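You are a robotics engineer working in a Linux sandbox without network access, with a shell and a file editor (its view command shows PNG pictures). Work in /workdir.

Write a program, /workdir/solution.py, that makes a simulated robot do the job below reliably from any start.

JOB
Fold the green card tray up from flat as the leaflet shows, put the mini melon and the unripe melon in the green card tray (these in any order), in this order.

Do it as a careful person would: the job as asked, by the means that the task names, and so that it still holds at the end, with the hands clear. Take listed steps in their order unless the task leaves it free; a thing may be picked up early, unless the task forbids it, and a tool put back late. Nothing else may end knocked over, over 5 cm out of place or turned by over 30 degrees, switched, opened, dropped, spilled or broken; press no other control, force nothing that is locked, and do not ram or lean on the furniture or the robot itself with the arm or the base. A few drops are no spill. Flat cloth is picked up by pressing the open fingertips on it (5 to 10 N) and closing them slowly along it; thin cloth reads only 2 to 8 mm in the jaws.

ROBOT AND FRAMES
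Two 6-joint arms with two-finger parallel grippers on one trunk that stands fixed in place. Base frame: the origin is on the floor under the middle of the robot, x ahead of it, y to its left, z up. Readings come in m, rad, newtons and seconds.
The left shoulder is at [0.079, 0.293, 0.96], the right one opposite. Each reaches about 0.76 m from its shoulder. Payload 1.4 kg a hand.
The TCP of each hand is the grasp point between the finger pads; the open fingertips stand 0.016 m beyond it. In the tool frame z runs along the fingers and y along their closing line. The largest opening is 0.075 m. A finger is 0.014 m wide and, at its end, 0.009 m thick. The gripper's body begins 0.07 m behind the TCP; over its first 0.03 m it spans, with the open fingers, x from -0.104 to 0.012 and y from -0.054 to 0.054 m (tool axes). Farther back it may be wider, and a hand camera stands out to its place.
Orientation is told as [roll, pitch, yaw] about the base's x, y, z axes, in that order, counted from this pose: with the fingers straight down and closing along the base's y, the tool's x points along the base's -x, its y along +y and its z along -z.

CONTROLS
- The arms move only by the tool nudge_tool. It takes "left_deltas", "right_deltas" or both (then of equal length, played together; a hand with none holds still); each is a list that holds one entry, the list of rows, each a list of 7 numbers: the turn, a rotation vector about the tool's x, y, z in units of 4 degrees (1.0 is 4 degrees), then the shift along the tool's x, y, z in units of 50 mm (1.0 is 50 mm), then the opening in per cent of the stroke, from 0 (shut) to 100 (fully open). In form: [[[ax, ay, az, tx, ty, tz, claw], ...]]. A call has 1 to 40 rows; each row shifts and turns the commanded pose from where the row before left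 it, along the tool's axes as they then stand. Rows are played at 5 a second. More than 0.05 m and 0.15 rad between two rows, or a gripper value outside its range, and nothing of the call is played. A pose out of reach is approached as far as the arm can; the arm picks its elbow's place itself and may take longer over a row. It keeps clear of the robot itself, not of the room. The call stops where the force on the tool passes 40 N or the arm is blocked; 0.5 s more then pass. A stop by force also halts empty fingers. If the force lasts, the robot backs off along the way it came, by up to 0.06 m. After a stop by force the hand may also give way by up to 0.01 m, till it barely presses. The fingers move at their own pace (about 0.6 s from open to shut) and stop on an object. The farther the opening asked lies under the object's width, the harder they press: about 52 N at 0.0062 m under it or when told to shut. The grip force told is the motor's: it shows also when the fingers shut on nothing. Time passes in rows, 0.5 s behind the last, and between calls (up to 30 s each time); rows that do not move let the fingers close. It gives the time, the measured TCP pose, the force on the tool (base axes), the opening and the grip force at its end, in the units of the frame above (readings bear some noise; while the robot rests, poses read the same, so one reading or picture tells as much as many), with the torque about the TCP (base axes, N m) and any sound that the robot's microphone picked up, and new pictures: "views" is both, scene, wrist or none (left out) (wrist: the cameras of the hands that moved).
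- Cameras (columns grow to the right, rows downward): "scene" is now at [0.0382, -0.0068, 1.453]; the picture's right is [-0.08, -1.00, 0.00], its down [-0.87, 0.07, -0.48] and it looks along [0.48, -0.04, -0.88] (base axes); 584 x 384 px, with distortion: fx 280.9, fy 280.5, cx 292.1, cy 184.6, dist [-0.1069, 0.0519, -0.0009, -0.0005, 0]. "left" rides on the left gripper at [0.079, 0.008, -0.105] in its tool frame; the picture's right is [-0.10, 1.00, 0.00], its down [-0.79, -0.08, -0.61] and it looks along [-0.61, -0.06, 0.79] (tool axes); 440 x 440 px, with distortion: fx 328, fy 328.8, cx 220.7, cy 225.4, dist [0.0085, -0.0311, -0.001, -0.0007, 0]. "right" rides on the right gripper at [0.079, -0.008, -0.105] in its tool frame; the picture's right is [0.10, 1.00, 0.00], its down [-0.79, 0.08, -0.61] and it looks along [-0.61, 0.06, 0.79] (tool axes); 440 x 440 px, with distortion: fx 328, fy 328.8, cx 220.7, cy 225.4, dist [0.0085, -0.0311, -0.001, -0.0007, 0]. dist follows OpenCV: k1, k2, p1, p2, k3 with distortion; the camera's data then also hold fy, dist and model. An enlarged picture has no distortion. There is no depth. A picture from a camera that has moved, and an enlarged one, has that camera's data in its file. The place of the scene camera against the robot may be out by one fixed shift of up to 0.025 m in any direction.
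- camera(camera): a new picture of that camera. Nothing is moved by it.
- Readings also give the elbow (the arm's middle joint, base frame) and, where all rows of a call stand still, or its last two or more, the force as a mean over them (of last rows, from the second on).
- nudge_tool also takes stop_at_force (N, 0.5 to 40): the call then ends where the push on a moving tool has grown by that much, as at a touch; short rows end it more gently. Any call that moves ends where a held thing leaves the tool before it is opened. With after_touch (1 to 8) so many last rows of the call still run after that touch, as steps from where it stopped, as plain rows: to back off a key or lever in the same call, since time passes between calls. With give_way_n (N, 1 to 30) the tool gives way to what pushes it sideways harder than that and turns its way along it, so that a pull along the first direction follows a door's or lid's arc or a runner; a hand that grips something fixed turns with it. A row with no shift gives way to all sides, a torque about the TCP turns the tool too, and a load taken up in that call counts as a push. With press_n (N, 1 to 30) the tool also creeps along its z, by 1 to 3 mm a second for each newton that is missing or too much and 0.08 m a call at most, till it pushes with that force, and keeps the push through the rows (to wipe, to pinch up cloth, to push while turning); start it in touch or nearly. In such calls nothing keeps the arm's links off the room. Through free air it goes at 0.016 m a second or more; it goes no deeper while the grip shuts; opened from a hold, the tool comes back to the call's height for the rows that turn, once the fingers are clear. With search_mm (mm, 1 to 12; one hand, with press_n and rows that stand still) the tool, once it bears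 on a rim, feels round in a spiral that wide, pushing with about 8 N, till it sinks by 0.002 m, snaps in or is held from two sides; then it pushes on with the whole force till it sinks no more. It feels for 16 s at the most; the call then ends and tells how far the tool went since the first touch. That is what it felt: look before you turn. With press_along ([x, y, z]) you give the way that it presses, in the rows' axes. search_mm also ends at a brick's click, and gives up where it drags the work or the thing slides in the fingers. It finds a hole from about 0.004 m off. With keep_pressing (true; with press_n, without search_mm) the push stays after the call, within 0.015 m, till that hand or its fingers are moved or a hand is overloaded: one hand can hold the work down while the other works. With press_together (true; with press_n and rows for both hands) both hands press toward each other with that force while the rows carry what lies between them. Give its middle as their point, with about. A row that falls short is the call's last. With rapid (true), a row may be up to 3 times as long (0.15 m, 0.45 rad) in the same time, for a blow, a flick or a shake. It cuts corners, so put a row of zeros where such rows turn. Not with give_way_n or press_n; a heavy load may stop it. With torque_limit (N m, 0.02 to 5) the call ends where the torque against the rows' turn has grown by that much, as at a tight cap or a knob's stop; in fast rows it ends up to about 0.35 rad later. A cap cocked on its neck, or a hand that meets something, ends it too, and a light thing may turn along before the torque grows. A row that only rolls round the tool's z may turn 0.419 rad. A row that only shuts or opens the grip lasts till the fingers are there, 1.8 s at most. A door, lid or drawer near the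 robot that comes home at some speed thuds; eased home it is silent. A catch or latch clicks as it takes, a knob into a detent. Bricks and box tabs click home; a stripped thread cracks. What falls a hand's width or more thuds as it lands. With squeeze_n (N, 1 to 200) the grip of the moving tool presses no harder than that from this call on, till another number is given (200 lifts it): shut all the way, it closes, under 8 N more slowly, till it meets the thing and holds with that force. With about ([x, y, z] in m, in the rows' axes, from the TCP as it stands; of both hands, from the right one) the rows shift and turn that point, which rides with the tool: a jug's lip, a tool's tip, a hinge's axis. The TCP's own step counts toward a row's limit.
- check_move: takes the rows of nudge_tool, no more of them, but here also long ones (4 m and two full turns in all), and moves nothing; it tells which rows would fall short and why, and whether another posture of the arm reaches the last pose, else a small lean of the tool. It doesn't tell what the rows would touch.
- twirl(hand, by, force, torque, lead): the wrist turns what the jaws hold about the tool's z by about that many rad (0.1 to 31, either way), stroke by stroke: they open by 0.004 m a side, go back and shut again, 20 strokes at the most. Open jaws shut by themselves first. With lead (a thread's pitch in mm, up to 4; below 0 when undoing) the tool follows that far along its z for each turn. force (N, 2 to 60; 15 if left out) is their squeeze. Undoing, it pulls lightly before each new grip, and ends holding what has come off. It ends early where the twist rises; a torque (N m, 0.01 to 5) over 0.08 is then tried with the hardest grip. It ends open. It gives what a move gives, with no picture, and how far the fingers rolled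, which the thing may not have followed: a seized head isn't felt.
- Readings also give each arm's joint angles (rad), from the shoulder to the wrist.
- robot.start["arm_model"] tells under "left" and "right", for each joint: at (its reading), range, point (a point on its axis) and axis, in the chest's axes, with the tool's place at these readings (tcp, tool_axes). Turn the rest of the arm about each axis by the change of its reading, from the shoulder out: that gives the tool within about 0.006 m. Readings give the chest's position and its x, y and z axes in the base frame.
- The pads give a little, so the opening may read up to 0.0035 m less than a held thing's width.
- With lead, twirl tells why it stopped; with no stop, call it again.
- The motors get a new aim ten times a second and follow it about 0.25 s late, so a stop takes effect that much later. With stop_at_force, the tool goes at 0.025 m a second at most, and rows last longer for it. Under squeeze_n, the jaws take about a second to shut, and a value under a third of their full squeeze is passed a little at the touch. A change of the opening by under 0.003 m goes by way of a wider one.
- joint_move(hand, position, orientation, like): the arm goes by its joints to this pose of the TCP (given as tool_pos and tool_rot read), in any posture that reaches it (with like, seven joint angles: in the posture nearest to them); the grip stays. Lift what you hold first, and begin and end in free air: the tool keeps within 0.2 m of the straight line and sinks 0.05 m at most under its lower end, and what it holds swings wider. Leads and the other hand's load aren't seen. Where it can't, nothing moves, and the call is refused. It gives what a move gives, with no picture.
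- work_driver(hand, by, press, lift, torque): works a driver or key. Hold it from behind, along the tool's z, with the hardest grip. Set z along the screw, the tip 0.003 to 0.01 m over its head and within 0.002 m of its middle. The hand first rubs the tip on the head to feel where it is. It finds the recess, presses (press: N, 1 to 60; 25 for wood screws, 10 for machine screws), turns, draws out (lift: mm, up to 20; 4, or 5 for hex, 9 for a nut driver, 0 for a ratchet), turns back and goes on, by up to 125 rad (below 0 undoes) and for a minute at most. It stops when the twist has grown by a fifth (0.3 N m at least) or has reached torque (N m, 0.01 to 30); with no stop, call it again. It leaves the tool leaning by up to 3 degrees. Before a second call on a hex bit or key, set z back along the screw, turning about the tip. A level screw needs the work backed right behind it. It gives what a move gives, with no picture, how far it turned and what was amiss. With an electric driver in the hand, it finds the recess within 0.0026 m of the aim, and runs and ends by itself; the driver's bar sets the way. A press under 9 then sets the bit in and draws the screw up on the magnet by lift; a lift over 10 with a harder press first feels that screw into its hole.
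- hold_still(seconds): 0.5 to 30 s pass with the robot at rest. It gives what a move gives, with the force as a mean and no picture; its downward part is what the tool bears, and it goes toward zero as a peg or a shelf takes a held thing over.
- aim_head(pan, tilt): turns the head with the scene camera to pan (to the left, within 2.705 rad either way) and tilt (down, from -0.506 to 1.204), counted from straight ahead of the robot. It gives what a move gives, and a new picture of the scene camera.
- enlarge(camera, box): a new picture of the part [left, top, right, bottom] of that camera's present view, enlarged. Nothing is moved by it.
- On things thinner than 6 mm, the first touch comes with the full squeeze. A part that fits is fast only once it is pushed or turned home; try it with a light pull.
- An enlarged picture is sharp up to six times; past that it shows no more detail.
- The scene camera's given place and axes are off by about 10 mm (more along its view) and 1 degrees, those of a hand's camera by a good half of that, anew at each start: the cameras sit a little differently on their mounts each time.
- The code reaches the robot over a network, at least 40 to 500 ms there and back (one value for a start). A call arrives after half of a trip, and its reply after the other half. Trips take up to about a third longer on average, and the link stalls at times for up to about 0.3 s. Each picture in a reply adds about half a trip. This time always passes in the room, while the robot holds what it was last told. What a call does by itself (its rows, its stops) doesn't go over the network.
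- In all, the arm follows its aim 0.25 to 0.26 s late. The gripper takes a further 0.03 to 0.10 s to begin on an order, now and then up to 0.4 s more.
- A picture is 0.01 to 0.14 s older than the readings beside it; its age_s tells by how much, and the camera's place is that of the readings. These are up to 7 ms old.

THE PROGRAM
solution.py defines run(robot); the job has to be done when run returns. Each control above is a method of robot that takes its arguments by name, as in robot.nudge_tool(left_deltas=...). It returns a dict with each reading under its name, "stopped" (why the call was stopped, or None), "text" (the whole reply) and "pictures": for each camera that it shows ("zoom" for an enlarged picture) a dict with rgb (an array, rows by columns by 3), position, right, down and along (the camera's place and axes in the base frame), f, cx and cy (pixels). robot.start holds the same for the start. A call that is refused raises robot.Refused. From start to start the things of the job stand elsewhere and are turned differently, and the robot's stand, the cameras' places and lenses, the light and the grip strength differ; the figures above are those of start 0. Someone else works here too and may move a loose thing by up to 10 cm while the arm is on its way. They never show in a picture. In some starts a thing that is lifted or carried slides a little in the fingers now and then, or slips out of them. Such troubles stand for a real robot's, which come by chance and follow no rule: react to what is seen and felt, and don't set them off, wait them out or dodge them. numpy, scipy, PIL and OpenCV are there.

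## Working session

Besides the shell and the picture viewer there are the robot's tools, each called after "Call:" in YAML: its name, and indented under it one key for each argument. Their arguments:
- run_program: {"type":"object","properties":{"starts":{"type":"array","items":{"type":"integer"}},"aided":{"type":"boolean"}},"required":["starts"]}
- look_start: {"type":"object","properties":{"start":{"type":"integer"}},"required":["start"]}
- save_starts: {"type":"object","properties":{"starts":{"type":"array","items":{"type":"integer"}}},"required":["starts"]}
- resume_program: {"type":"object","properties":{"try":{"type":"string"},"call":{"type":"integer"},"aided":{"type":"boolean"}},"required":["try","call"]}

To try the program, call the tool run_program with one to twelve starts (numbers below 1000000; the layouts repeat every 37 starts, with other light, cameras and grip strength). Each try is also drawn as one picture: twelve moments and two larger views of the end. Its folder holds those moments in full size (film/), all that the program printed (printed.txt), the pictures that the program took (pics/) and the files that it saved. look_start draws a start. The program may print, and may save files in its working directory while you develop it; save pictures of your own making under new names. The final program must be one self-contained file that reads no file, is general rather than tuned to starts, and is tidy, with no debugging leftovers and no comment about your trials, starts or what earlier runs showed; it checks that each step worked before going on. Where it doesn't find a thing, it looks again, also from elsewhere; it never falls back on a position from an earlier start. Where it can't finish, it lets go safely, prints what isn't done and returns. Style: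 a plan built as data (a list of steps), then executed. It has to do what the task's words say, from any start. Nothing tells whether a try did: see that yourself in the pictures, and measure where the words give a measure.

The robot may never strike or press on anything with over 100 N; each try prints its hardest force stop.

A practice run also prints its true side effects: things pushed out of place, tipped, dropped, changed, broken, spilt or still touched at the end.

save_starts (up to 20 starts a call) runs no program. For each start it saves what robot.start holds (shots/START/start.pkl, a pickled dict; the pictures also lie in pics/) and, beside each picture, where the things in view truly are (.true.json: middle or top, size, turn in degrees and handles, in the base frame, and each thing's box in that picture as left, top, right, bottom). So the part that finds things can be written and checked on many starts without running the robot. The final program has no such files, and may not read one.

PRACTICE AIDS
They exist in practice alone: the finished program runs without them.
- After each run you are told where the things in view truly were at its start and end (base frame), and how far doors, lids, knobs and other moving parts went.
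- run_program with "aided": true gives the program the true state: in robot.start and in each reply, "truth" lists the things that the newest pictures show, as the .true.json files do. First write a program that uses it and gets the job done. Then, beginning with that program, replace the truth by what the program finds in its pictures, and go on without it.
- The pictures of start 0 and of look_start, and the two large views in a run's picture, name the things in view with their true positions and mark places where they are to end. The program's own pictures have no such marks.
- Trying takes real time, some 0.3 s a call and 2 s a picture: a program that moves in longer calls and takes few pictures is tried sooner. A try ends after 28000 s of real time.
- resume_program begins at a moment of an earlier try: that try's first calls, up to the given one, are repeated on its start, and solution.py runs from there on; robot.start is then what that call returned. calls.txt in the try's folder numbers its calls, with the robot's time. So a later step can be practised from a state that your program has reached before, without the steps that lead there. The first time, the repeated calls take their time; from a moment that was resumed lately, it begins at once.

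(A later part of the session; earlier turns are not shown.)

Call:
run_program:
  starts: [37,38,41,42,43,45,48,50,51,56,21,73]
  aided: true

```text
start 37: the program ran to its end; ended at 454 s after 196 calls; force stops 4, the hardest at 42 N; side effects: none; picture: runs/051_start37/film.png
truly, at the start (base frame, m): green card tray middle [0.282, 0.058, 0.741], turned -44.0 degrees; mini melon middle [0.764, -0.124, 0.772], turned 106.0 degrees; green card tray inside top [0.285, 0.061, 0.743], turned -44.0 degrees; unripe melon middle [0.668, -0.149, 0.772], turned -74.0 degrees; green card tray back wall middle [0.352, 0.131, 0.741], turned to 0.0 degrees (shut 90.0, open 0.0); green card tray left back ear middle [0.242, 0.235, 0.741], turned to 0.0 degrees (shut 90.0, open 0.0); green card tray right back ear middle [0.46, 0.025, 0.741], turned to 0.0 degrees (shut 90.0, open 0.0); green card tray left outer wall middle [0.171, 0.166, 0.741], turned to 0.0 degrees (shut 90.0, open 0.0); green card tray right outer wall middle [0.394, -0.049, 0.741], turned to 0.0 degrees (shut 90.0, open 0.0); green card tray front wall middle [0.212, -0.014, 0.741], turned to 0.0 degrees (shut 90.0, open 0.0); leaflet middle [0.587, 0.349, 0.873], turned -35.0 degrees; green card tray right wall top middle [0.419, -0.073, 0.741], turned to 0.0 degrees (shut 90.0, open 0.0); green card tray right inner wall middle [0.443, -0.097, 0.741], turned to 0.0 degrees (shut 90.0, open 0.0); green card tray right front ear middle [0.322, -0.118, 0.741], turned to 0.0 degrees (shut 90.0, open 0.0)
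truly, at the end (base frame, m): green card tray middle [0.336, 0.088, 0.742], turned -39.0 degrees; mini melon middle [0.764, -0.124, 0.772], turned 106.0 degrees; green card tray inside top [0.338, 0.091, 0.743], turned -39.0 degrees; unripe melon middle [0.668, -0.149, 0.772], turned -74.0 degrees; green card tray left back ear middle [0.281, 0.259, 0.75], turned to -0.0 degrees (shut 90.0, open 0.0); leaflet middle [0.587, 0.349, 0.873], turned -35.0 degrees; green card tray right front ear middle [0.395, -0.078, 0.763], turned to -1.4 degrees (shut 90.0, open 0.0); green card tray left inner wall middle [0.163, 0.23, 0.742], turned to -0.0 degrees (shut 90.0, open 0.0); green card tray left wall top middle [0.189, 0.208, 0.742], turned to -0.0 degrees (shut 90.0, open 0.0); green card tray left outer wall middle [0.216, 0.186, 0.742], turned to 0.0 degrees (shut 90.0, open 0.0); green card tray back wall middle [0.399, 0.164, 0.751], turned to 16.6 degrees (shut 90.0, open 0.0); green card tray front wall middle [0.278, 0.017, 0.764], turned to 46.5 degrees (shut 90.0, open 0.0); green card tray right inner wall middle [0.509, -0.055, 0.742], turned to -0.0 degrees (shut 90.0, open 0.0)
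truly, parts that move: green card tray back wall turns from 90 (shut) to 0 (open) degrees: 0 at the start, 0 to 40.9 on the way, 16.6 at the end; green card tray left back ear turns from 90 (shut) to 0 (open) degrees: 0 at the start, 0 to 0 on the way, -0 at the end; green card tray right back ear turns from 90 (shut) to 0 (open) degrees: 0 at the start, 0 to 0 on the way, -0 at the end; green card tray left outer wall turns from 90 (shut) to 0 (open) degrees: 0 at the start, 0 to 0 on the way, 0 at the end; green card tray right outer wall turns from 90 (shut) to 0 (open) degrees: 0 at the start, 0 to 0.3 on the way, 0.1 at the end; green card tray front wall turns from 90 (shut) to 0 (open) degrees: 0 at the start, 0 to 80.5 on the way, 46.5 at the end; green card tray right wall top turns from 90 (shut) to 0 (open) degrees: 0 at the start, 0 to 0 on the way, -0 at the end; green card tray right inner wall turns from 90 (shut) to 0 (open) degrees: 0 at the start, 0 to 0 on the way, -0 at the end

start 38: the program ran to its end; ended at 1565 s after 705 calls; force stops 8, the hardest at 45 N; side effects: none; picture: runs/051_start38/film.png
truly, at the start (base frame, m): green card tray middle [0.43, 0.161, 0.741], turned -91.0 degrees; mini melon middle [0.648, -0.127, 0.772], turned 127.0 degrees; green card tray inside top [0.434, 0.161, 0.743], turned -91.0 degrees; unripe melon middle [0.568, -0.185, 0.772], turned -53.0 degrees; green card tray front wall middle [0.329, 0.163, 0.741], turned to 0.0 degrees (shut 90.0, open 0.0); green card tray right front ear middle [0.328, 0.012, 0.741], turned to 0.0 degrees (shut 90.0, open 0.0); green card tray right outer wall middle [0.427, 0.007, 0.741], turned to 0.0 degrees (shut 90.0, open 0.0); green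 card tray right inner wall middle [0.426, -0.063, 0.741], turned to 0.0 degrees (shut 90.0, open 0.0); green card tray right wall top middle [0.426, -0.028, 0.741], turned to 0.0 degrees (shut 90.0, open 0.0); green card tray left front ear middle [0.334, 0.314, 0.741], turned to 0.0 degrees (shut 90.0, open 0.0); green card tray back wall middle [0.531, 0.16, 0.741], turned to 0.0 degrees (shut 90.0, open 0.0); green card tray left outer wall middle [0.433, 0.316, 0.741], turned to 0.0 degrees (shut 90.0, open 0.0); green card tray right back ear middle [0.526, 0.009, 0.741], turned to 0.0 degrees (shut 90.0, open 0.0); green card tray left wall top middle [0.434, 0.351, 0.741], turned to 0.0 degrees (shut 90.0, open 0.0); green card tray left back ear middle [0.532, 0.311, 0.741], turned to 0.0 degrees (shut 90.0, open 0.0); green card tray left inner wall middle [0.434, 0.386, 0.741], turned to 0.0 degrees (shut 90.0, open 0.0)
truly, at the end (base frame, m): green card tray middle [0.383, 0.156, 0.741], turned -91.0 degrees; mini melon middle [0.648, -0.127, 0.772], turned 127.0 degrees; green card tray inside top [0.387, 0.156, 0.743], turned -91.0 degrees; unripe melon middle [0.568, -0.185, 0.772], turned -53.0 degrees; green card tray left front ear middle [0.347, 0.274, 0.772], turned to 93.6 degrees (shut 90.0, open 0.0); green card tray left inner wall middle [0.388, 0.38, 0.742], turned to -0.1 degrees (shut 90.0, open 0.0); green card tray left wall top middle [0.388, 0.345, 0.742], turned to -0.1 degrees (shut 90.0, open 0.0); green card tray left back ear middle [0.439, 0.269, 0.782], turned to 100.2 degrees (shut 90.0, open 0.0); green card tray left outer wall middle [0.387, 0.311, 0.742], turned to 0.5 degrees (shut 90.0, open 0.0); green card tray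 right inner wall middle [0.38, 0.002, 0.827], turned to 37.8 degrees (shut 90.0, open 0.0); green card tray front wall middle [0.314, 0.157, 0.773], turned to 88.8 degrees (shut 90.0, open 0.0); green card tray right wall top middle [0.379, -0.008, 0.794], turned to 20.7 degrees (shut 90.0, open 0.0); green card tray back wall middle [0.465, 0.154, 0.77], turned to 65.9 degrees (shut 90.0, open 0.0); green card tray right outer wall middle [0.38, 0.013, 0.766], turned to 51.7 degrees (shut 90.0, open 0.0); green card tray right front ear middle [0.342, 0.039, 0.772], turned to 94.2 degrees (shut 90.0, open 0.0)
truly, parts that move: green card tray front wall turns from 90 (shut) to 0 (open) degrees: 0 at the start, 0 to 151.6 on the way, 88.8 at the end; green card tray right front ear turns from 90 (shut) to 0 (open) degrees: 0 at the start, -47.1 to 158.3 on the way, 94.2 at the end; green card tray right outer wall turns from 90 (shut) to 0 (open) degrees: 0 at the start, 0 to 91.2 on the way, 51.7 at the end; green card tray right inner wall turns from 90 (shut) to 0 (open) degrees: 0 at the start, -1.2 to 64.5 on the way, 37.8 at the end; green card tray right wall top turns from 90 (shut) to 0 (open) degrees: 0 at the start, -1.6 to 25.7 on the way, 20.7 at the end; green card tray left front ear turns from 90 (shut) to 0 (open) degrees: 0 at the start, -47.1 to 159.5 on the way, 93.6 at the end; green card tray back wall turns from 90 (shut) to 0 (open) degrees: 0 at the start, 0 to 111.9 on the way, 65.9 at the end; green card tray left outer wall turns from 90 (shut) to 0 (open) degrees: 0 at the start, 0 to 0.8 on the way, 0.5 at the end

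start 41: the program ran to its end; ended at 1179 s after 564 calls; force stops 0; side effects: none; picture: runs/051_start41/film.png
truly, at the start (base frame, m): green card tray middle [0.295, 0.093, 0.741], turned -48.0 degrees; mini melon middle [0.735, -0.118, 0.772], turned 9.0 degrees; green card tray inside top [0.298, 0.096, 0.743], turned -48.0 degrees; unripe melon middle [0.72, -0.02, 0.772], turned -171.0 degrees; green card tray back wall middle [0.37, 0.161, 0.741], turned to 0.0 degrees (shut 90.0, open 0.0); green card tray left back ear middle [0.267, 0.272, 0.741], turned to 0.0 degrees (shut 90.0, open 0.0); green card tray left outer wall middle [0.191, 0.208, 0.741], turned to 0.0 degrees (shut 90.0, open 0.0); green card tray right back ear middle [0.471, 0.049, 0.741], turned to 0.0 degrees (shut 90.0, open 0.0); green card tray left wall top middle [0.167, 0.233, 0.741], turned to 0.0 degrees (shut 90.0, open 0.0); green card tray front wall middle [0.221, 0.025, 0.741], turned to 0.0 degrees (shut 90.0, open 0.0); green card tray right outer wall middle [0.4, -0.021, 0.741], turned to 0.0 degrees (shut 90.0, open 0.0); green card tray left inner wall middle [0.144, 0.259, 0.741], turned to 0.0 degrees (shut 90.0, open 0.0); green card tray right wall top middle [0.424, -0.047, 0.741], turned to 0.0 degrees (shut 90.0, open 0.0); green card tray left front ear middle [0.12, 0.138, 0.741], turned to 0.0 degrees (shut 90.0, open 0.0); leaflet middle [0.632, 0.322, 0.873], turned -44.0 degrees; green card tray right front ear middle [0.324, -0.085, 0.741], turned to 0.0 degrees (shut 90.0, open 0.0)
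truly, at the end (base frame, m): green card tray middle [0.388, 0.058, 0.741], turned -88.0 degrees; mini melon middle [0.399, -0.014, 0.77], turned 95.0 degrees; green card tray inside top [0.392, 0.059, 0.743], turned -88.0 degrees; unripe melon middle [0.731, -0.05, 0.772], turned -180.0 degrees; green card tray right wall top middle [0.392, -0.062, 0.805], turned to 86.1 degrees (shut 90.0, open 0.0); green card tray left wall top middle [0.383, 0.178, 0.804], turned to 90.9 degrees (shut 90.0, open 0.0); green card tray right outer wall middle [0.392, -0.065, 0.773], turned to 89.6 degrees (shut 90.0, open 0.0); green card tray right inner wall middle [0.392, -0.058, 0.774], turned to 93.3 degrees (shut 90.0, open 0.0); green card tray left front ear middle [0.345, 0.177, 0.772], turned to 89.6 degrees (shut 90.0, open 0.0); green card tray left outer wall middle [0.383, 0.182, 0.773], turned to 89.6 degrees (shut 90.0, open 0.0); green card tray left inner wall middle [0.383, 0.175, 0.773], turned to 88.4 degrees (shut 90.0, open 0.0); green card tray left back ear middle [0.421, 0.18, 0.772], turned to 89.6 degrees (shut 90.0, open 0.0); leaflet middle [0.632, 0.322, 0.873], turned -44.0 degrees
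truly, parts that move: green card tray back wall turns from 90 (shut) to 0 (open) degrees: 0 at the start, 0 to 150.5 on the way, 89.4 at the end; green card tray left back ear turns from 90 (shut) to 0 (open) degrees: 0 at the start, -42.7 to 160.2 on the way, 89.6 at the end; green card tray left outer wall turns from 90 (shut) to 0 (open) degrees: 0 at the start, -0.5 to 90.4 on the way, 89.6 at the end; green card tray right back ear turns from 90 (shut) to 0 (open) degrees: 0 at the start, -42.7 to 156.3 on the way, 89.6 at the end; green card tray left wall top turns from 90 (shut) to 0 (open) degrees: 0 at the start, -1 to 98.9 on the way, 90.9 at the end; green card tray front wall turns from 90 (shut) to 0 (open) degrees: 0 at the start, 0 to 149.8 on the way, 89.5 at the end; green card tray right outer wall turns from 90 (shut) to 0 (open) degrees: 0 at the start, 0 to 90.4 on the way, 89.6 at the end; green card tray left inner wall turns from 90 (shut) to 0 (open) degrees: 0 at the start, -1.3 to 110.5 on the way, 88.4 at the end

start 42: the program ran to its end; ended at 469 s after 177 calls; force stops 0; side effects: none; picture: runs/051_start42/film.png
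truly, at the start (base frame, m): green card tray middle [0.314, 0.112, 0.741], turned -33.0 degrees; mini melon middle [0.726, -0.048, 0.772], turned 124.0 degrees; green card tray inside top [0.316, 0.116, 0.743], turned -33.0 degrees; unripe melon middle [0.643, -0.102, 0.772], turned -56.0 degrees; green card tray back wall middle [0.369, 0.197, 0.741], turned to 0.0 degrees (shut 90.0, open 0.0); green card tray left outer wall middle [0.184, 0.196, 0.741], turned to 0.0 degrees (shut 90.0, open 0.0); green card tray front wall middle [0.26, 0.028, 0.741], turned to 0.0 degrees (shut 90.0, open 0.0); green card tray left back ear middle [0.241, 0.277, 0.741], turned to 0.0 degrees (shut 90.0, open 0.0); green card tray left wall top middle [0.155, 0.215, 0.741], turned to 0.0 degrees (shut 90.0, open 0.0); green card tray left front ear middle [0.133, 0.111, 0.741], turned to 0.0 degrees (shut 90.0, open 0.0); green card tray right outer wall middle [0.444, 0.028, 0.741], turned to 0.0 degrees (shut 90.0, open 0.0); green card tray left inner wall middle [0.126, 0.234, 0.741], turned to 0.0 degrees (shut 90.0, open 0.0); green card tray right back ear middle [0.495, 0.114, 0.741], turned to 0.0 degrees (shut 90.0, open 0.0); green card tray right front ear middle [0.387, -0.053, 0.741], turned to 0.0 degrees (shut 90.0, open 0.0); green card tray right wall top middle [0.474, 0.009, 0.741], turned to 0.0 degrees (shut 90.0, open 0.0); green card tray right inner wall middle [0.503, -0.009, 0.741], turned to 0.0 degrees (shut 90.0, open 0.0)
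truly, at the end (base frame, m): green card tray middle [0.342, 0.166, 0.741], turned -31.0 degrees; mini melon middle [0.726, -0.048, 0.772], turned 124.0 degrees; green card tray inside top [0.344, 0.169, 0.743], turned -31.0 degrees; unripe melon middle [0.643, -0.102, 0.772], turned -56.0 degrees; green card tray left back ear middle [0.264, 0.328, 0.75], turned to -0.0 degrees (shut 90.0, open 0.0); green card tray back wall middle [0.394, 0.251, 0.75], turned to 16.0 degrees (shut 90.0, open 0.0); leaflet middle [0.592, 0.311, 0.873], turned -25.0 degrees; green card tray left outer wall middle [0.21, 0.246, 0.742], turned to 0.1 degrees (shut 90.0, open 0.0); green card tray left wall top middle [0.18, 0.264, 0.742], turned to -0.0 degrees (shut 90.0, open 0.0); green card tray left inner wall middle [0.15, 0.282, 0.742], turned to -0.0 degrees (shut 90.0, open 0.0); green card tray left front ear middle [0.167, 0.168, 0.764], turned to -5.4 degrees (shut 90.0, open 0.0); green card tray right front ear middle [0.426, 0.013, 0.766], turned to -0.5 degrees (shut 90.0, open 0.0)
truly, parts that move: green card tray back wall turns from 90 (shut) to 0 (open) degrees: 0 at the start, 0 to 41 on the way, 16 at the end; green card tray left outer wall turns from 90 (shut) to 0 (open) degrees: 0 at the start, 0 to 0.1 on the way, 0.1 at the end; green card tray front wall turns from 90 (shut) to 0 (open) degrees: 0 at the start, 0 to 92.4 on the way, 53.2 at the end; green card tray left back ear turns from 90 (shut) to 0 (open) degrees: 0 at the start, 0 to 0 on the way, -0 at the end; green card tray left wall top turns from 90 (shut) to 0 (open) degrees: 0 at the start, 0 to 0 on the way, -0 at the end; green card tray left front ear turns from 90 (shut) to 0 (open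) degrees: 0 at the start, -29.2 to 0 on the way, -5.4 at the end; green card tray right outer wall turns from 90 (shut) to 0 (open) degrees: 0 at the start, 0 to 0.3 on the way, 0.1 at the end; green card tray left inner wall turns from 90 (shut) to 0 (open) degrees: 0 at the start, 0 to 0 on the way, -0 at the end

start 43: the program ran to its end; ended at 1280 s after 552 calls; force stops 2, the hardest at 40 N; side effects: none; picture: runs/051_start43/film.png
truly, at the start (base frame, m): green card tray middle [0.481, 0.207, 0.741], turned -82.0 degrees; mini melon middle [0.519, -0.167, 0.772], turned -165.0 degrees; green card tray inside top [0.485, 0.208, 0.743], turned -82.0 degrees; unripe melon middle [0.544, -0.263, 0.772], turned 15.0 degrees; green card tray right front ear middle [0.403, 0.044, 0.741], turned to 0.0 degrees (shut 90.0, open 0.0); green card tray front wall middle [0.382, 0.194, 0.741], turned to 0.0 degrees (shut 90.0, open 0.0); green card tray right inner wall middle [0.511, -0.015, 0.741], turned to 0.0 degrees (shut 90.0, open 0.0); green card tray right wall top middle [0.507, 0.019, 0.741], turned to 0.0 degrees (shut 90.0, open 0.0); melon rest middle [0.532, -0.215, 0.744], turned -165.0 degrees; green card tray right outer wall middle [0.502, 0.054, 0.741], turned to 0.0 degrees (shut 90.0, open 0.0); green card tray left front ear middle [0.363, 0.343, 0.741], turned to 0.0 degrees (shut 90.0, open 0.0); green card tray left outer wall middle [0.46, 0.361, 0.741], turned to 0.0 degrees (shut 90.0, open 0.0); green card tray right back ear middle [0.6, 0.071, 0.741], turned to 0.0 degrees (shut 90.0, open 0.0); green card tray back wall middle [0.581, 0.221, 0.741], turned to 0.0 degrees (shut 90.0, open 0.0);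 green card tray left wall top middle [0.456, 0.395, 0.741], turned to 0.0 degrees (shut 90.0, open 0.0); green card tray left inner wall middle [0.451, 0.429, 0.741], turned to 0.0 degrees (shut 90.0, open 0.0)
truly, at the end (base frame, m): green card tray middle [0.404, 0.16, 0.741], turned -90.0 degrees; mini melon middle [0.519, -0.167, 0.772], turned -165.0 degrees; green card tray inside top [0.408, 0.16, 0.743], turned -90.0 degrees; unripe melon middle [0.544, -0.263, 0.772], turned 15.0 degrees; green card tray left front ear middle [0.367, 0.278, 0.771], turned to 93.5 degrees (shut 90.0, open 0.0); green card tray left inner wall middle [0.405, 0.384, 0.742], turned to 0.0 degrees (shut 90.0, open 0.0); green card tray left wall top middle [0.405, 0.35, 0.742], turned to 0.1 degrees (shut 90.0, open 0.0); green card tray left back ear middle [0.446, 0.276, 0.775], turned to 95.7 degrees (shut 90.0, open 0.0); green card tray left outer wall middle [0.405, 0.315, 0.742], turned to 0.5 degrees (shut 90.0, open 0.0); melon rest middle [0.532, -0.215, 0.744], turned -165.0 degrees; green card tray front wall middle [0.336, 0.16, 0.773], turned to 90.8 degrees (shut 90.0, open 0.0); green card tray right wall top middle [0.404, 0.04, 0.805], turned to 77.7 degrees (shut 90.0, open 0.0); green card tray back wall middle [0.476, 0.159, 0.773], turned to 84.2 degrees (shut 90.0, open 0.0); green card tray right outer wall middle [0.404, 0.036, 0.773], turned to 89.7 degrees (shut 90.0, open 0.0)
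truly, parts that move: green card tray right front ear turns from 90 (shut) to 0 (open) degrees: 0 at the start, -60.2 to 157.7 on the way, 89.6 at the end; green card tray front wall turns from 90 (shut) to 0 (open) degrees: 0 at the start, 0 to 155.4 on the way, 90.8 at the end; green card tray right inner wall turns from 90 (shut) to 0 (open) degrees: 0 at the start, -0.8 to 110.9 on the way, 101.5 at the end; green card tray right wall top turns from 90 (shut) to 0 (open) degrees: 0 at the start, -1.2 to 95.6 on the way, 77.7 at the end; green card tray right outer wall turns from 90 (shut) to 0 (open) degrees: 0 at the start, 0 to 90.5 on the way, 89.7 at the end; green card tray left front ear turns from 90 (shut) to 0 (open) degrees: 0 at the start, -60.2 to 159 on the way, 93.5 at the end; green card tray left outer wall turns from 90 (shut) to 0 (open) degrees: 0 at the start, 0 to 1.2 on the way, 0.5 at the end; green card tray right back ear turns from 90 (shut) to 0 (open) degrees: 0 at the start, -4.4 to 159.2 on the way, 89.6 at the end

start 45: the program ran to its end; ended at 1703 s after 770 calls; force stops 5, the hardest at 40 N; side effects: none; picture: runs/051_start45/film.png
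truly, at the start (base frame, m): green card tray middle [0.504, 0.197, 0.741], turned -97.0 degrees; mini melon middle [0.491, -0.254, 0.772], turned -174.0 degrees; green card tray inside top [0.508, 0.197, 0.743], turned -97.0 degrees; unripe melon middle [0.499, -0.353, 0.772], turned 6.0 degrees; green card tray right inner wall middle [0.475, -0.025, 0.741], turned to 0.0 degrees (shut 90.0, open 0.0); green card tray right front ear middle [0.386, 0.06, 0.741], turned to 0.0 degrees (shut 90.0, open 0.0); green card tray left front ear middle [0.425, 0.36, 0.741], turned to 0.0 degrees (shut 90.0, open 0.0); green card tray right wall top middle [0.48, 0.009, 0.741], turned to 0.0 degrees (shut 90.0, open 0.0); green card tray left inner wall middle [0.533, 0.42, 0.741], turned to 0.0 degrees (shut 90.0, open 0.0); green card tray right outer wall middle [0.484, 0.043, 0.741], turned to 0.0 degrees (shut 90.0, open 0.0); green card tray left wall top middle [0.528, 0.385, 0.741], turned to 0.0 degrees (shut 90.0, open 0.0); green card tray left outer wall middle [0.524, 0.351, 0.741], turned to 0.0 degrees (shut 90.0, open 0.0); melon rest middle [0.495, -0.304, 0.744], turned -174.0 degrees; green card tray right back ear middle [0.583, 0.035, 0.741], turned to 0.0 degrees (shut 90.0, open 0.0); green card tray front wall middle [0.404, 0.21, 0.741], turned to 0.0 degrees (shut 90.0, open 0.0); green card tray left back ear middle [0.622, 0.334, 0.741], turned to 0.0 degrees (shut 90.0, open 0.0)
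truly, at the end (base frame, m): green card tray middle [0.428, 0.108, 0.741], turned -94.0 degrees; mini melon middle [0.43, 0.051, 0.77], turned -95.0 degrees; green card tray inside top [0.432, 0.108, 0.743], turned -94.0 degrees; unripe melon middle [0.443, 0.165, 0.77], turned 25.0 degrees; green card tray left wall top middle [0.436, 0.228, 0.805], turned to 81.5 degrees (shut 90.0, open 0.0); green card tray left front ear middle [0.398, 0.231, 0.772], turned to 89.6 degrees (shut 90.0, open 0.0); melon rest middle [0.495, -0.303, 0.744], turned -174.0 degrees; green card tray left outer wall middle [0.437, 0.232, 0.773], turned to 89.6 degrees (shut 90.0, open 0.0); green card tray left inner wall middle [0.436, 0.225, 0.774], turned to 97.8 degrees (shut 90.0, open 0.0); green card tray right wall top middle [0.42, -0.011, 0.805], turned to 89.2 degrees (shut 90.0, open 0.0); green card tray right outer wall middle [0.42, -0.015, 0.773], turned to 89.6 degrees (shut 90.0, open 0.0); green card tray front wall middle [0.359, 0.113, 0.773], turned to 88.9 degrees (shut 90.0, open 0.0)
truly, parts that move: green card tray right inner wall turns from 90 (shut) to 0 (open) degrees: 0 at the start, -0.6 to 105.8 on the way, 90.1 at the end; green card tray right front ear turns from 90 (shut) to 0 (open) degrees: 0 at the start, -36.7 to 160.7 on the way, 89.6 at the end; green card tray left front ear turns from 90 (shut) to 0 (open) degrees: 0 at the start, -40.3 to 158.8 on the way, 89.6 at the end; green card tray right wall top turns from 90 (shut) to 0 (open) degrees: 0 at the start, -1 to 99.2 on the way, 89.2 at the end; green card tray left inner wall turns from 90 (shut) to 0 (open) degrees: 0 at the start, -0.6 to 112.8 on the way, 97.8 at the end; green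 card tray right outer wall turns from 90 (shut) to 0 (open) degrees: 0 at the start, 0 to 90.5 on the way, 89.6 at the end; green card tray left wall top turns from 90 (shut) to 0 (open) degrees: 0 at the start, -1 to 99.3 on the way, 81.5 at the end; green card tray left outer wall turns from 90 (shut) to 0 (open) degrees: 0 at the start, -0.6 to 90.5 on the way, 89.6 at the end

start 48: the program ran to its end; ended at 1160 s after 641 calls; force stops 0; side effects: none; picture: runs/051_start48/film.png
truly, at the start (base frame, m): green card tray middle [0.393, 0.092, 0.741], turned -30.0 degrees; mini melon middle [0.802, -0.215, 0.772], turned 111.0 degrees; green card tray inside top [0.395, 0.095, 0.743], turned -30.0 degrees; unripe melon middle [0.709, -0.25, 0.772], turned -69.0 degrees; green card tray front wall middle [0.343, 0.004, 0.741], turned to 0.0 degrees (shut 90.0, open 0.0); green card tray left outer wall middle [0.259, 0.169, 0.741], turned to 0.0 degrees (shut 90.0, open 0.0); green card tray left front ear middle [0.212, 0.081, 0.741], turned to 0.0 degrees (shut 90.0, open 0.0); green card tray left wall top middle [0.228, 0.187, 0.741], turned to 0.0 degrees (shut 90.0, open 0.0); green card tray back wall middle [0.443, 0.179, 0.741], turned to 0.0 degrees (shut 90.0, open 0.0); green card tray left inner wall middle [0.199, 0.204, 0.741], turned to 0.0 degrees (shut 90.0, open 0.0); green card tray left back ear middle [0.312, 0.253, 0.741], turned to 0.0 degrees (shut 90.0, open 0.0); green card tray right front ear middle [0.474, -0.07, 0.741], turned to 0.0 degrees (shut 90.0, open 0.0); green card tray right outer wall middle [0.527, 0.014, 0.741], turned to 0.0 degrees (shut 90.0, open 0.0); green card tray right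 wall top middle [0.557, -0.003, 0.741], turned to 0.0 degrees (shut 90.0, open 0.0); green card tray right back ear middle [0.573, 0.102, 0.741], turned to 0.0 degrees (shut 90.0, open 0.0); green card tray right inner wall middle [0.587, -0.02, 0.741], turned to 0.0 degrees (shut 90.0, open 0.0)
truly, at the end (base frame, m): green card tray middle [0.383, 0.036, 0.741], turned -95.0 degrees; mini melon middle [1.133, 0.014, 0.766], turned 125.0 degrees; unripe melon middle [0.385, -0.014, 0.77], turned -94.0 degrees; green card tray right wall top middle [0.372, -0.083, 0.804], turned to 92.3 degrees (shut 90.0, open 0.0); leaflet middle [0.55, 0.432, 0.873], turned -43.0 degrees; green card tray right outer wall middle [0.371, -0.087, 0.773], turned to 89.6 degrees (shut 90.0, open 0.0); green card tray right inner wall middle [0.372, -0.079, 0.773], turned to 87.0 degrees (shut 90.0, open 0.0); green card tray left wall top middle [0.394, 0.156, 0.805], turned to 85.3 degrees (shut 90.0, open 0.0); green card tray left front ear middle [0.356, 0.159, 0.773], turned to 89.9 degrees (shut 90.0, open 0.0); green card tray left outer wall middle [0.395, 0.159, 0.773], turned to 89.6 degrees (shut 90.0, open 0.0); green card tray left inner wall middle [0.394, 0.152, 0.774], turned to 94.0 degrees (shut 90.0, open 0.0); green card tray left back ear middle [0.431, 0.152, 0.771], turned to 90.0 degrees (shut 90.0, open 0.0)
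truly, parts that move: green card tray front wall turns from 90 (shut) to 0 (open) degrees: 0 at the start, 0 to 149.9 on the way, 88.5 at the end; green card tray left outer wall turns from 90 (shut) to 0 (open) degrees: 0 at the start, 0 to 90.6 on the way, 89.6 at the end; green card tray left front ear turns from 90 (shut) to 0 (open) degrees: 0 at the start, -40.7 to 161.6 on the way, 89.9 at the end; green card tray left wall top turns from 90 (shut) to 0 (open) degrees: 0 at the start, -1.6 to 98.9 on the way, 85.3 at the end; green card tray back wall turns from 90 (shut) to 0 (open) degrees: 0 at the start, 0 to 154.1 on the way, 90.8 at the end; green card tray left inner wall turns from 90 (shut) to 0 (open) degrees: 0 at the start, -1.2 to 109.1 on the way, 94 at the end; green card tray left back ear turns from 90 (shut) to 0 (open) degrees: 0 at the start, -55.9 to 165.8 on the way, 90 at the end; green card tray right front ear turns from 90 (shut) to 0 (open) degrees: 0 at the start, -36.7 to 159.9 on the way, 89.6 at the end

start 50: the program ran to its end; ended at 1712 s after 691 calls; force stops 0; side effects: pack rest was pushed out of place; picture: runs/051_start50/film.png
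truly, at the start (base frame, m): green card tray middle [0.297, 0.147, 0.741], turned -58.0 degrees; mini melon middle [0.548, -0.157, 0.772], turned -2.0 degrees; green card tray inside top [0.301, 0.149, 0.743], turned -58.0 degrees; unripe melon middle [0.553, -0.058, 0.772], turned 178.0 degrees; green card tray back wall middle [0.382, 0.201, 0.741], turned to 0.0 degrees (shut 90.0, open 0.0); leaflet middle [0.479, 0.338, 0.873], turned -45.0 degrees; green card tray left back ear middle [0.3, 0.328, 0.741], turned to 0.0 degrees (shut 90.0, open 0.0); green card tray left outer wall middle [0.214, 0.278, 0.741], turned to 0.0 degrees (shut 90.0, open 0.0); green card tray left wall top middle [0.196, 0.308, 0.741], turned to 0.0 degrees (shut 90.0, open 0.0); green card tray front wall middle [0.212, 0.093, 0.741], turned to 0.0 degrees (shut 90.0, open 0.0); green card tray left inner wall middle [0.177, 0.337, 0.741], turned to 0.0 degrees (shut 90.0, open 0.0); green card tray right back ear middle [0.462, 0.073, 0.741], turned to 0.0 degrees (shut 90.0, open 0.0); green card tray right outer wall middle [0.38, 0.016, 0.741], turned to 0.0 degrees (shut 90.0, open 0.0); green card tray right wall top middle [0.399, -0.013, 0.741], turned to 0.0 degrees (shut 90.0, open 0.0); green card tray right front ear middle [0.294, -0.034, 0.741], turned to 0.0 degrees (shut 90.0, open 0.0); green card tray right inner wall middle [0.417, -0.042, 0.741], turned to 0.0 degrees (shut 90.0, open 0.0)
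truly, at the end (base frame, m): green card tray middle [0.335, 0.056, 0.741], turned -79.0 degrees; mini melon middle [0.637, -0.356, 0.772], turned 31.0 degrees; green card tray inside top [0.338, 0.057, 0.743], turned -79.0 degrees; unripe melon middle [0.587, -0.27, 0.772], turned -148.0 degrees; leaflet middle [0.492, 0.352, 0.873], turned -48.0 degrees; green card tray right wall top middle [0.357, -0.062, 0.805], turned to 80.2 degrees (shut 90.0, open 0.0); green card tray left wall top middle [0.313, 0.174, 0.805], turned to 87.2 degrees (shut 90.0, open 0.0); green card tray right front ear middle [0.318, -0.069, 0.773], turned to 89.6 degrees (shut 90.0, open 0.0); green card tray right outer wall middle [0.357, -0.065, 0.773], turned to 89.6 degrees (shut 90.0, open 0.0); green card tray right inner wall middle [0.356, -0.058, 0.775], turned to 99.1 degrees (shut 90.0, open 0.0); green card tray left outer wall middle [0.312, 0.178, 0.773], turned to 89.6 degrees (shut 90.0, open 0.0); green card tray left inner wall middle [0.313, 0.171, 0.774], turned to 92.1 degrees (shut 90.0, open 0.0); green card tray left front ear middle [0.274, 0.167, 0.773], turned to 89.6 degrees (shut 90.0, open 0.0); melon rest middle [0.613, -0.313, 0.744], turned 31.0 degrees
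truly, parts that move: green card tray back wall turns from 90 (shut) to 0 (open) degrees: 0 at the start, 0 to 155.7 on the way, 89.8 at the end; green card tray left back ear turns from 90 (shut) to 0 (open) degrees: 0 at the start, -61 to 162.9 on the way, 89.7 at the end; green card tray left outer wall turns from 90 (shut) to 0 (open) degrees: 0 at the start, -0.5 to 90.4 on the way, 89.6 at the end; green card tray left wall top turns from 90 (shut) to 0 (open) degrees: 0 at the start, -1 to 99.4 on the way, 87.2 at the end; green card tray front wall turns from 90 (shut) to 0 (open) degrees: 0 at the start, 0 to 148.2 on the way, 88.2 at the end; green card tray left inner wall turns from 90 (shut) to 0 (open) degrees: 0 at the start, -0.7 to 110 on the way, 92.1 at the end; green card tray right back ear turns from 90 (shut) to 0 (open) degrees: 0 at the start, -61 to 160.5 on the way, 89.6 at the end; green card tray right outer wall turns from 90 (shut) to 0 (open) degrees: 0 at the start, 0 to 90 on the way, 89.6 at the end

start 51: the program ran to its end; ended at 1519 s after 741 calls; force stops 1, the hardest at 40 N; side effects: none; picture: runs/051_start51/film.png
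truly, at the start (base frame, m): green card tray middle [0.303, 0.242, 0.741], turned -56.0 degrees; mini melon middle [0.719, -0.007, 0.772], turned -29.0 degrees; green card tray inside top [0.306, 0.244, 0.743], turned -56.0 degrees; unripe melon middle [0.769, 0.079, 0.772], turned 151.0 degrees; green card tray back wall middle [0.386, 0.299, 0.741], turned to 0.0 degrees (shut 90.0, open 0.0); green card tray left back ear middle [0.3, 0.423, 0.741], turned to 0.0 degrees (shut 90.0, open 0.0); green card tray left outer wall middle [0.216, 0.37, 0.741], turned to 0.0 degrees (shut 90.0, open 0.0); leaflet middle [0.539, 0.374, 0.873], turned -47.0 degrees; green card tray left wall top middle [0.196, 0.399, 0.741], turned to 0.0 degrees (shut 90.0, open 0.0); green card tray left inner wall middle [0.177, 0.427, 0.741], turned to 0.0 degrees (shut 90.0, open 0.0); green card tray front wall middle [0.22, 0.185, 0.741], turned to 0.0 degrees (shut 90.0, open 0.0); green card tray left front ear middle [0.136, 0.311, 0.741], turned to 0.0 degrees (shut 90.0, open 0.0); green card tray right back ear middle [0.47, 0.173, 0.741], turned to 0.0 degrees (shut 90.0, open 0.0); green card tray right outer wall middle [0.391, 0.114, 0.741], turned to 0.0 degrees (shut 90.0, open 0.0); green card tray right wall top middle [0.41, 0.085, 0.741], turned to 0.0 degrees (shut 90.0, open 0.0); green card tray right front ear middle [0.306, 0.061, 0.741], turned to 0.0 degrees (shut 90.0, open 0.0)
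truly, at the end (base frame, m): green card tray middle [0.372, 0.109, 0.741], turned -84.0 degrees; mini melon middle [0.379, 0.061, 0.77], turned 125.0 degrees; green card tray inside top [0.376, 0.11, 0.743], turned -84.0 degrees; unripe melon middle [0.78, 0.084, 0.772], turned 154.0 degrees; green card tray left wall top middle [0.359, 0.229, 0.805], turned to 89.3 degrees (shut 90.0, open 0.0); leaflet middle [0.541, 0.376, 0.873], turned -47.0 degrees; green card tray left outer wall middle [0.359, 0.232, 0.773], turned to 89.6 degrees (shut 90.0, open 0.0); green card tray left inner wall middle [0.36, 0.225, 0.774], turned to 90.1 degrees (shut 90.0, open 0.0); green card tray right wall top middle [0.384, -0.01, 0.805], turned to 83.4 degrees (shut 90.0, open 0.0); green card tray right outer wall middle [0.385, -0.014, 0.773], turned to 89.6 degrees (shut 90.0, open 0.0); green card tray right inner wall middle [0.384, -0.007, 0.774], turned to 95.9 degrees (shut 90.0, open 0.0); green card tray front wall middle [0.303, 0.102, 0.773], turned to 90.2 degrees (shut 90.0, open 0.0); green card tray back wall middle [0.44, 0.116, 0.773], turned to 91.0 degrees (shut 90.0, open 0.0)
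truly, parts that move: green card tray back wall turns from 90 (shut) to 0 (open) degrees: 0 at the start, 0 to 153.9 on the way, 91 at the end; green card tray left back ear turns from 90 (shut) to 0 (open) degrees: 0 at the start, -55 to 159.9 on the way, 90 at the end; green card tray left outer wall turns from 90 (shut) to 0 (open) degrees: 0 at the start, -7.6 to 90.5 on the way, 89.6 at the end; green card tray left wall top turns from 90 (shut) to 0 (open) degrees: 0 at the start, -1 to 99.1 on the way, 89.3 at the end; green card tray left inner wall turns from 90 (shut) to 0 (open) degrees: 0 at the start, -0.6 to 109.4 on the way, 90.1 at the end; green card tray front wall turns from 90 (shut) to 0 (open) degrees: 0 at the start, 0 to 147.5 on the way, 90.2 at the end; green card tray left front ear turns from 90 (shut) to 0 (open) degrees: 0 at the start, -29.9 to 165.6 on the way, 90 at the end; green card tray right back ear turns from 90 (shut) to 0 (open) degrees: 0 at the start, -55 to 152.6 on the way, 89.6 at the end

start 56: the program ran to its end; ended at 1573 s after 628 calls; force stops 0; side effects: none; picture: runs/051_start56/film.png
truly, at the start (base frame, m): green card tray middle [0.516, 0.258, 0.741], turned -112.0 degrees; mini melon middle [0.597, -0.211, 0.772], turned 38.0 degrees; green card tray inside top [0.52, 0.256, 0.743], turned -112.0 degrees; unripe melon middle [0.538, -0.131, 0.772], turned -142.0 degrees; green card tray right inner wall middle [0.434, 0.05, 0.741], turned to 0.0 degrees (shut 90.0, open 0.0); green card tray right wall top middle [0.446, 0.081, 0.741], turned to 0.0 degrees (shut 90.0, open 0.0); green card tray left front ear middle [0.48, 0.435, 0.741], turned to 0.0 degrees (shut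 90.0, open 0.0); melon rest middle [0.567, -0.171, 0.744], turned 38.0 degrees; green card tray right outer wall middle [0.459, 0.114, 0.741], turned to 0.0 degrees (shut 90.0, open 0.0); green card tray right front ear middle [0.368, 0.154, 0.741], turned to 0.0 degrees (shut 90.0, open 0.0); green card tray front wall middle [0.423, 0.295, 0.741], turned to 0.0 degrees (shut 90.0, open 0.0); green card tray right back ear middle [0.553, 0.081, 0.741], turned to 0.0 degrees (shut 90.0, open 0.0); green card tray left wall top middle [0.586, 0.434, 0.741], turned to 0.0 degrees (shut 90.0, open 0.0); green card tray left inner wall middle [0.599, 0.466, 0.741], turned to 0.0 degrees (shut 90.0, open 0.0); green card tray left outer wall middle [0.573, 0.402, 0.741], turned to 0.0 degrees (shut 90.0, open 0.0)
truly, at the end (base frame, m): green card tray middle [0.428, 0.169, 0.741], turned -99.0 degrees; mini melon middle [0.446, 0.221, 0.77], turned 20.0 degrees; green card tray inside top [0.432, 0.168, 0.743], turned -99.0 degrees; unripe melon middle [0.421, 0.123, 0.769], turned -127.0 degrees; green card tray left wall top middle [0.446, 0.288, 0.804], turned to 91.5 degrees (shut 90.0, open 0.0); green card tray left front ear middle [0.409, 0.293, 0.771], turned to 89.6 degrees (shut 90.0, open 0.0); green card tray left outer wall middle [0.446, 0.291, 0.773], turned to 89.6 degrees (shut 90.0, open 0.0); green card tray left inner wall middle [0.445, 0.284, 0.773], turned to 87.8 degrees (shut 90.0, open 0.0); green card tray left back ear middle [0.485, 0.282, 0.774], turned to 89.6 degrees (shut 90.0, open 0.0); green card tray front wall middle [0.36, 0.179, 0.773], turned to 90.9 degrees (shut 90.0, open 0.0); melon rest middle [0.568, -0.171, 0.744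], turned 38.0 degrees; green card tray right wall top middle [0.41, 0.05, 0.805], turned to 89.1 degrees (shut 90.0, open 0.0); green card tray back wall middle [0.498, 0.158, 0.773], turned to 86.3 degrees (shut 90.0, open 0.0)
truly, parts that move: green card tray right inner wall turns from 90 (shut) to 0 (open) degrees: 0 at the start, -0.5 to 110.9 on the way, 90.3 at the end; green card tray right wall top turns from 90 (shut) to 0 (open) degrees: 0 at the start, -0.9 to 98.8 on the way, 89.1 at the end; green card tray left front ear turns from 90 (shut) to 0 (open) degrees: 0 at the start, -63.1 to 150.6 on the way, 89.6 at the end; green card tray right outer wall turns from 90 (shut) to 0 (open) degrees: 0 at the start, 0 to 90.4 on the way, 89.6 at the end; green card tray right front ear turns from 90 (shut) to 0 (open) degrees: 0 at the start, -64 to 149.8 on the way, 89.6 at the end; green card tray front wall turns from 90 (shut) to 0 (open) degrees: 0 at the start, 0 to 156.7 on the way, 90.9 at the end; green card tray right back ear turns from 90 (shut) to 0 (open) degrees: 0 at the start, -25.9 to 162.9 on the way, 89.6 at the end; green card tray left wall top turns from 90 (shut) to 0 (open) degrees: 0 at the start, -0.7 to 98.6 on the way, 91.5 at the end

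start 21: the program ran to its end; ended at 1753 s after 868 calls; force stops 0; side effects: none; picture: runs/051_start21/film.png
truly, at the start (base frame, m): green card tray middle [0.41, 0.066, 0.741], turned -60.0 degrees; mini melon middle [0.679, -0.071, 0.772], turned -18.0 degrees; green card tray inside top [0.413, 0.068, 0.743], turned -60.0 degrees; unripe melon middle [0.712, 0.023, 0.772], turned 162.0 degrees; green card tray left outer wall middle [0.331, 0.2, 0.741], turned to 0.0 degrees (shut 90.0, open 0.0); green card tray left wall top middle [0.314, 0.23, 0.741], turned to 0.0 degrees (shut 90.0, open 0.0); green card tray left back ear middle [0.419, 0.246, 0.741], turned to 0.0 degrees (shut 90.0, open 0.0); green card tray left inner wall middle [0.297, 0.259, 0.741], turned to 0.0 degrees (shut 90.0, open 0.0); leaflet middle [0.526, 0.331, 0.873], turned -36.0 degrees; green card tray left front ear middle [0.248, 0.146, 0.741], turned to 0.0 degrees (shut 90.0, open 0.0); green card tray right front ear middle [0.4, -0.115, 0.741], turned to 0.0 degrees (shut 90.0, open 0.0); green card tray back wall middle [0.497, 0.116, 0.741], turned to 0.0 degrees (shut 90.0, open 0.0); green card tray front wall middle [0.323, 0.015, 0.741], turned to 0.0 degrees (shut 90.0, open 0.0); green card tray right outer wall middle [0.488, -0.068, 0.741], turned to 0.0 degrees (shut 90.0, open 0.0); green card tray right wall top middle [0.505, -0.098, 0.741], turned to 0.0 degrees (shut 90.0, open 0.0); green card tray right inner wall middle [0.523, -0.128, 0.741], turned to 0.0 degrees (shut 90.0, open 0.0)
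truly, at the end (base frame, m): green card tray middle [0.393, -0.063, 0.741], turned -75.0 degrees; mini melon middle [0.38, -0.027, 0.77], turned 38.0 degrees; green card tray inside top [0.397, -0.062, 0.743], turned -75.0 degrees; unripe melon middle [0.712, 0.026, 0.772], turned 162.0 degrees; green card tray right wall top middle [0.423, -0.179, 0.804], turned to 94.4 degrees (shut 90.0, open 0.0); green card tray right outer wall middle [0.424, -0.182, 0.773], turned to 89.6 degrees (shut 90.0, open 0.0); green card tray right inner wall middle [0.422, -0.175, 0.773], turned to 85.0 degrees (shut 90.0, open 0.0); leaflet middle [0.552, 0.336, 0.873], turned -37.0 degrees; green card tray front wall middle [0.326, -0.08, 0.773], turned to 90.4 degrees (shut 90.0, open 0.0); green card tray back wall middle [0.459, -0.045, 0.773], turned to 90.5 degrees (shut 90.0, open 0.0); green card tray left wall top middle [0.362, 0.054, 0.804], turned to 91.2 degrees (shut 90.0, open 0.0)
truly, parts that move: green card tray left outer wall turns from 90 (shut) to 0 (open) degrees: 0 at the start, -0.5 to 90.5 on the way, 89.6 at the end; green card tray left wall top turns from 90 (shut) to 0 (open) degrees: 0 at the start, -1.6 to 99 on the way, 91.2 at the end; green card tray left back ear turns from 90 (shut) to 0 (open) degrees: 0 at the start, -60.1 to 162.4 on the way, 89.7 at the end; green card tray left inner wall turns from 90 (shut) to 0 (open) degrees: 0 at the start, -1.3 to 114.3 on the way, 88.1 at the end; green card tray left front ear turns from 90 (shut) to 0 (open) degrees: 0 at the start, -14.7 to 159.2 on the way, 89.6 at the end; green card tray right front ear turns from 90 (shut) to 0 (open) degrees: 0 at the start, -10.6 to 156.4 on the way,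 89.6 at the end; green card tray back wall turns from 90 (shut) to 0 (open) degrees: 0 at the start, 0 to 155.5 on the way, 90.5 at the end; green card tray front wall turns from 90 (shut) to 0 (open) degrees: 0 at the start, 0 to 142 on the way, 90.4 at the end

start 73: the program ran to its end; ended at 1416 s after 602 calls; force stops 0; side effects: none; picture: runs/051_start73/film.png
truly, at the start (base frame, m): green card tray middle [0.311, 0.123, 0.741], turned -60.0 degrees; mini melon middle [0.63, -0.037, 0.772], turned 131.0 degrees; green card tray inside top [0.314, 0.125, 0.743], turned -60.0 degrees; unripe melon middle [0.554, -0.1, 0.772], turned -49.0 degrees; green card tray back wall middle [0.398, 0.172, 0.741], turned to 0.0 degrees (shut 90.0, open 0.0); green card tray left back ear middle [0.323, 0.303, 0.741], turned to 0.0 degrees (shut 90.0, open 0.0); green card tray left outer wall middle [0.234, 0.257, 0.741], turned to 0.0 degrees (shut 90.0, open 0.0); green card tray left wall top middle [0.217, 0.288, 0.741], turned to 0.0 degrees (shut 90.0, open 0.0); green card tray left inner wall middle [0.2, 0.318, 0.741], turned to 0.0 degrees (shut 90.0, open 0.0); green card tray front wall middle [0.223, 0.073, 0.741], turned to 0.0 degrees (shut 90.0, open 0.0); leaflet middle [0.582, 0.318, 0.873], turned -38.0 degrees; green card tray right back ear middle [0.472, 0.04, 0.741], turned to 0.0 degrees (shut 90.0, open 0.0); green card tray right outer wall middle [0.387, -0.012, 0.741], turned to 0.0 degrees (shut 90.0, open 0.0); green card tray right wall top middle [0.404, -0.043, 0.741], turned to 0.0 degrees (shut 90.0, open 0.0); green card tray right front ear middle [0.299, -0.058, 0.741], turned to 0.0 degrees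 (shut 90.0, open 0.0); green card tray right inner wall middle [0.421, -0.072, 0.741], turned to 0.0 degrees (shut 90.0, open 0.0)
truly, at the end (base frame, m): green card tray middle [0.378, 0.009, 0.741], turned 96.0 degrees; mini melon middle [0.361, 0.072, 0.77], turned 118.0 degrees; green card tray inside top [0.374, 0.009, 0.743], turned 96.0 degrees; unripe melon middle [0.39, -0.044, 0.77], turned 94.0 degrees; green card tray left wall top middle [0.391, -0.11, 0.805], turned to 86.1 degrees (shut 90.0, open 0.0); green card tray left back ear middle [0.354, -0.114, 0.771], turned to 89.6 degrees (shut 90.0, open 0.0); green card tray left outer wall middle [0.391, -0.113, 0.773], turned to 89.6 degrees (shut 90.0, open 0.0); green card tray left inner wall middle [0.39, -0.106, 0.774], turned to 93.3 degrees (shut 90.0, open 0.0); green card tray left front ear middle [0.428, -0.106, 0.771], turned to 90.0 degrees (shut 90.0, open 0.0); leaflet middle [0.583, 0.321, 0.873], turned -38.0 degrees; green card tray right wall top middle [0.365, 0.129, 0.805], turned to 85.7 degrees (shut 90.0, open 0.0); green card tray right outer wall middle [0.364, 0.132, 0.773], turned to 89.6 degrees (shut 90.0, open 0.0); green card tray back wall middle [0.31, 0.002, 0.773], turned to 91.1 degrees (shut 90.0, open 0.0); green card tray right inner wall middle [0.365, 0.125, 0.774], turned to 93.6 degrees (shut 90.0, open 0.0); green card tray front wall middle [0.446, 0.017, 0.773], turned to 91.1 degrees (shut 90.0, open 0.0)
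truly, parts that move: green card tray back wall turns from 90 (shut) to 0 (open) degrees: 0 at the start, 0 to 158.3 on the way, 91.1 at the end; green card tray left back ear turns from 90 (shut) to 0 (open) degrees: 0 at the start, -69.5 to 149.5 on the way, 89.6 at the end; green card tray left outer wall turns from 90 (shut) to 0 (open) degrees: 0 at the start, -0.3 to 90.4 on the way, 89.6 at the end; green card tray left wall top turns from 90 (shut) to 0 (open) degrees: 0 at the start, -0.5 to 98.4 on the way, 86.1 at the end; green card tray left inner wall turns from 90 (shut) to 0 (open) degrees: 0 at the start, -0.3 to 109.6 on the way, 93.3 at the end; green card tray front wall turns from 90 (shut) to 0 (open) degrees: 0 at the start, 0 to 159.9 on the way, 91.1 at the end; green card tray right back ear turns from 90 (shut) to 0 (open) degrees: 0 at the start, -69.5 to 151.5 on the way, 89.6 at the end; green card tray right outer wall turns from 90 (shut) to 0 (open) degrees: 0 at the start, 0 to 90.4 on the way, 89.6 at the end
```

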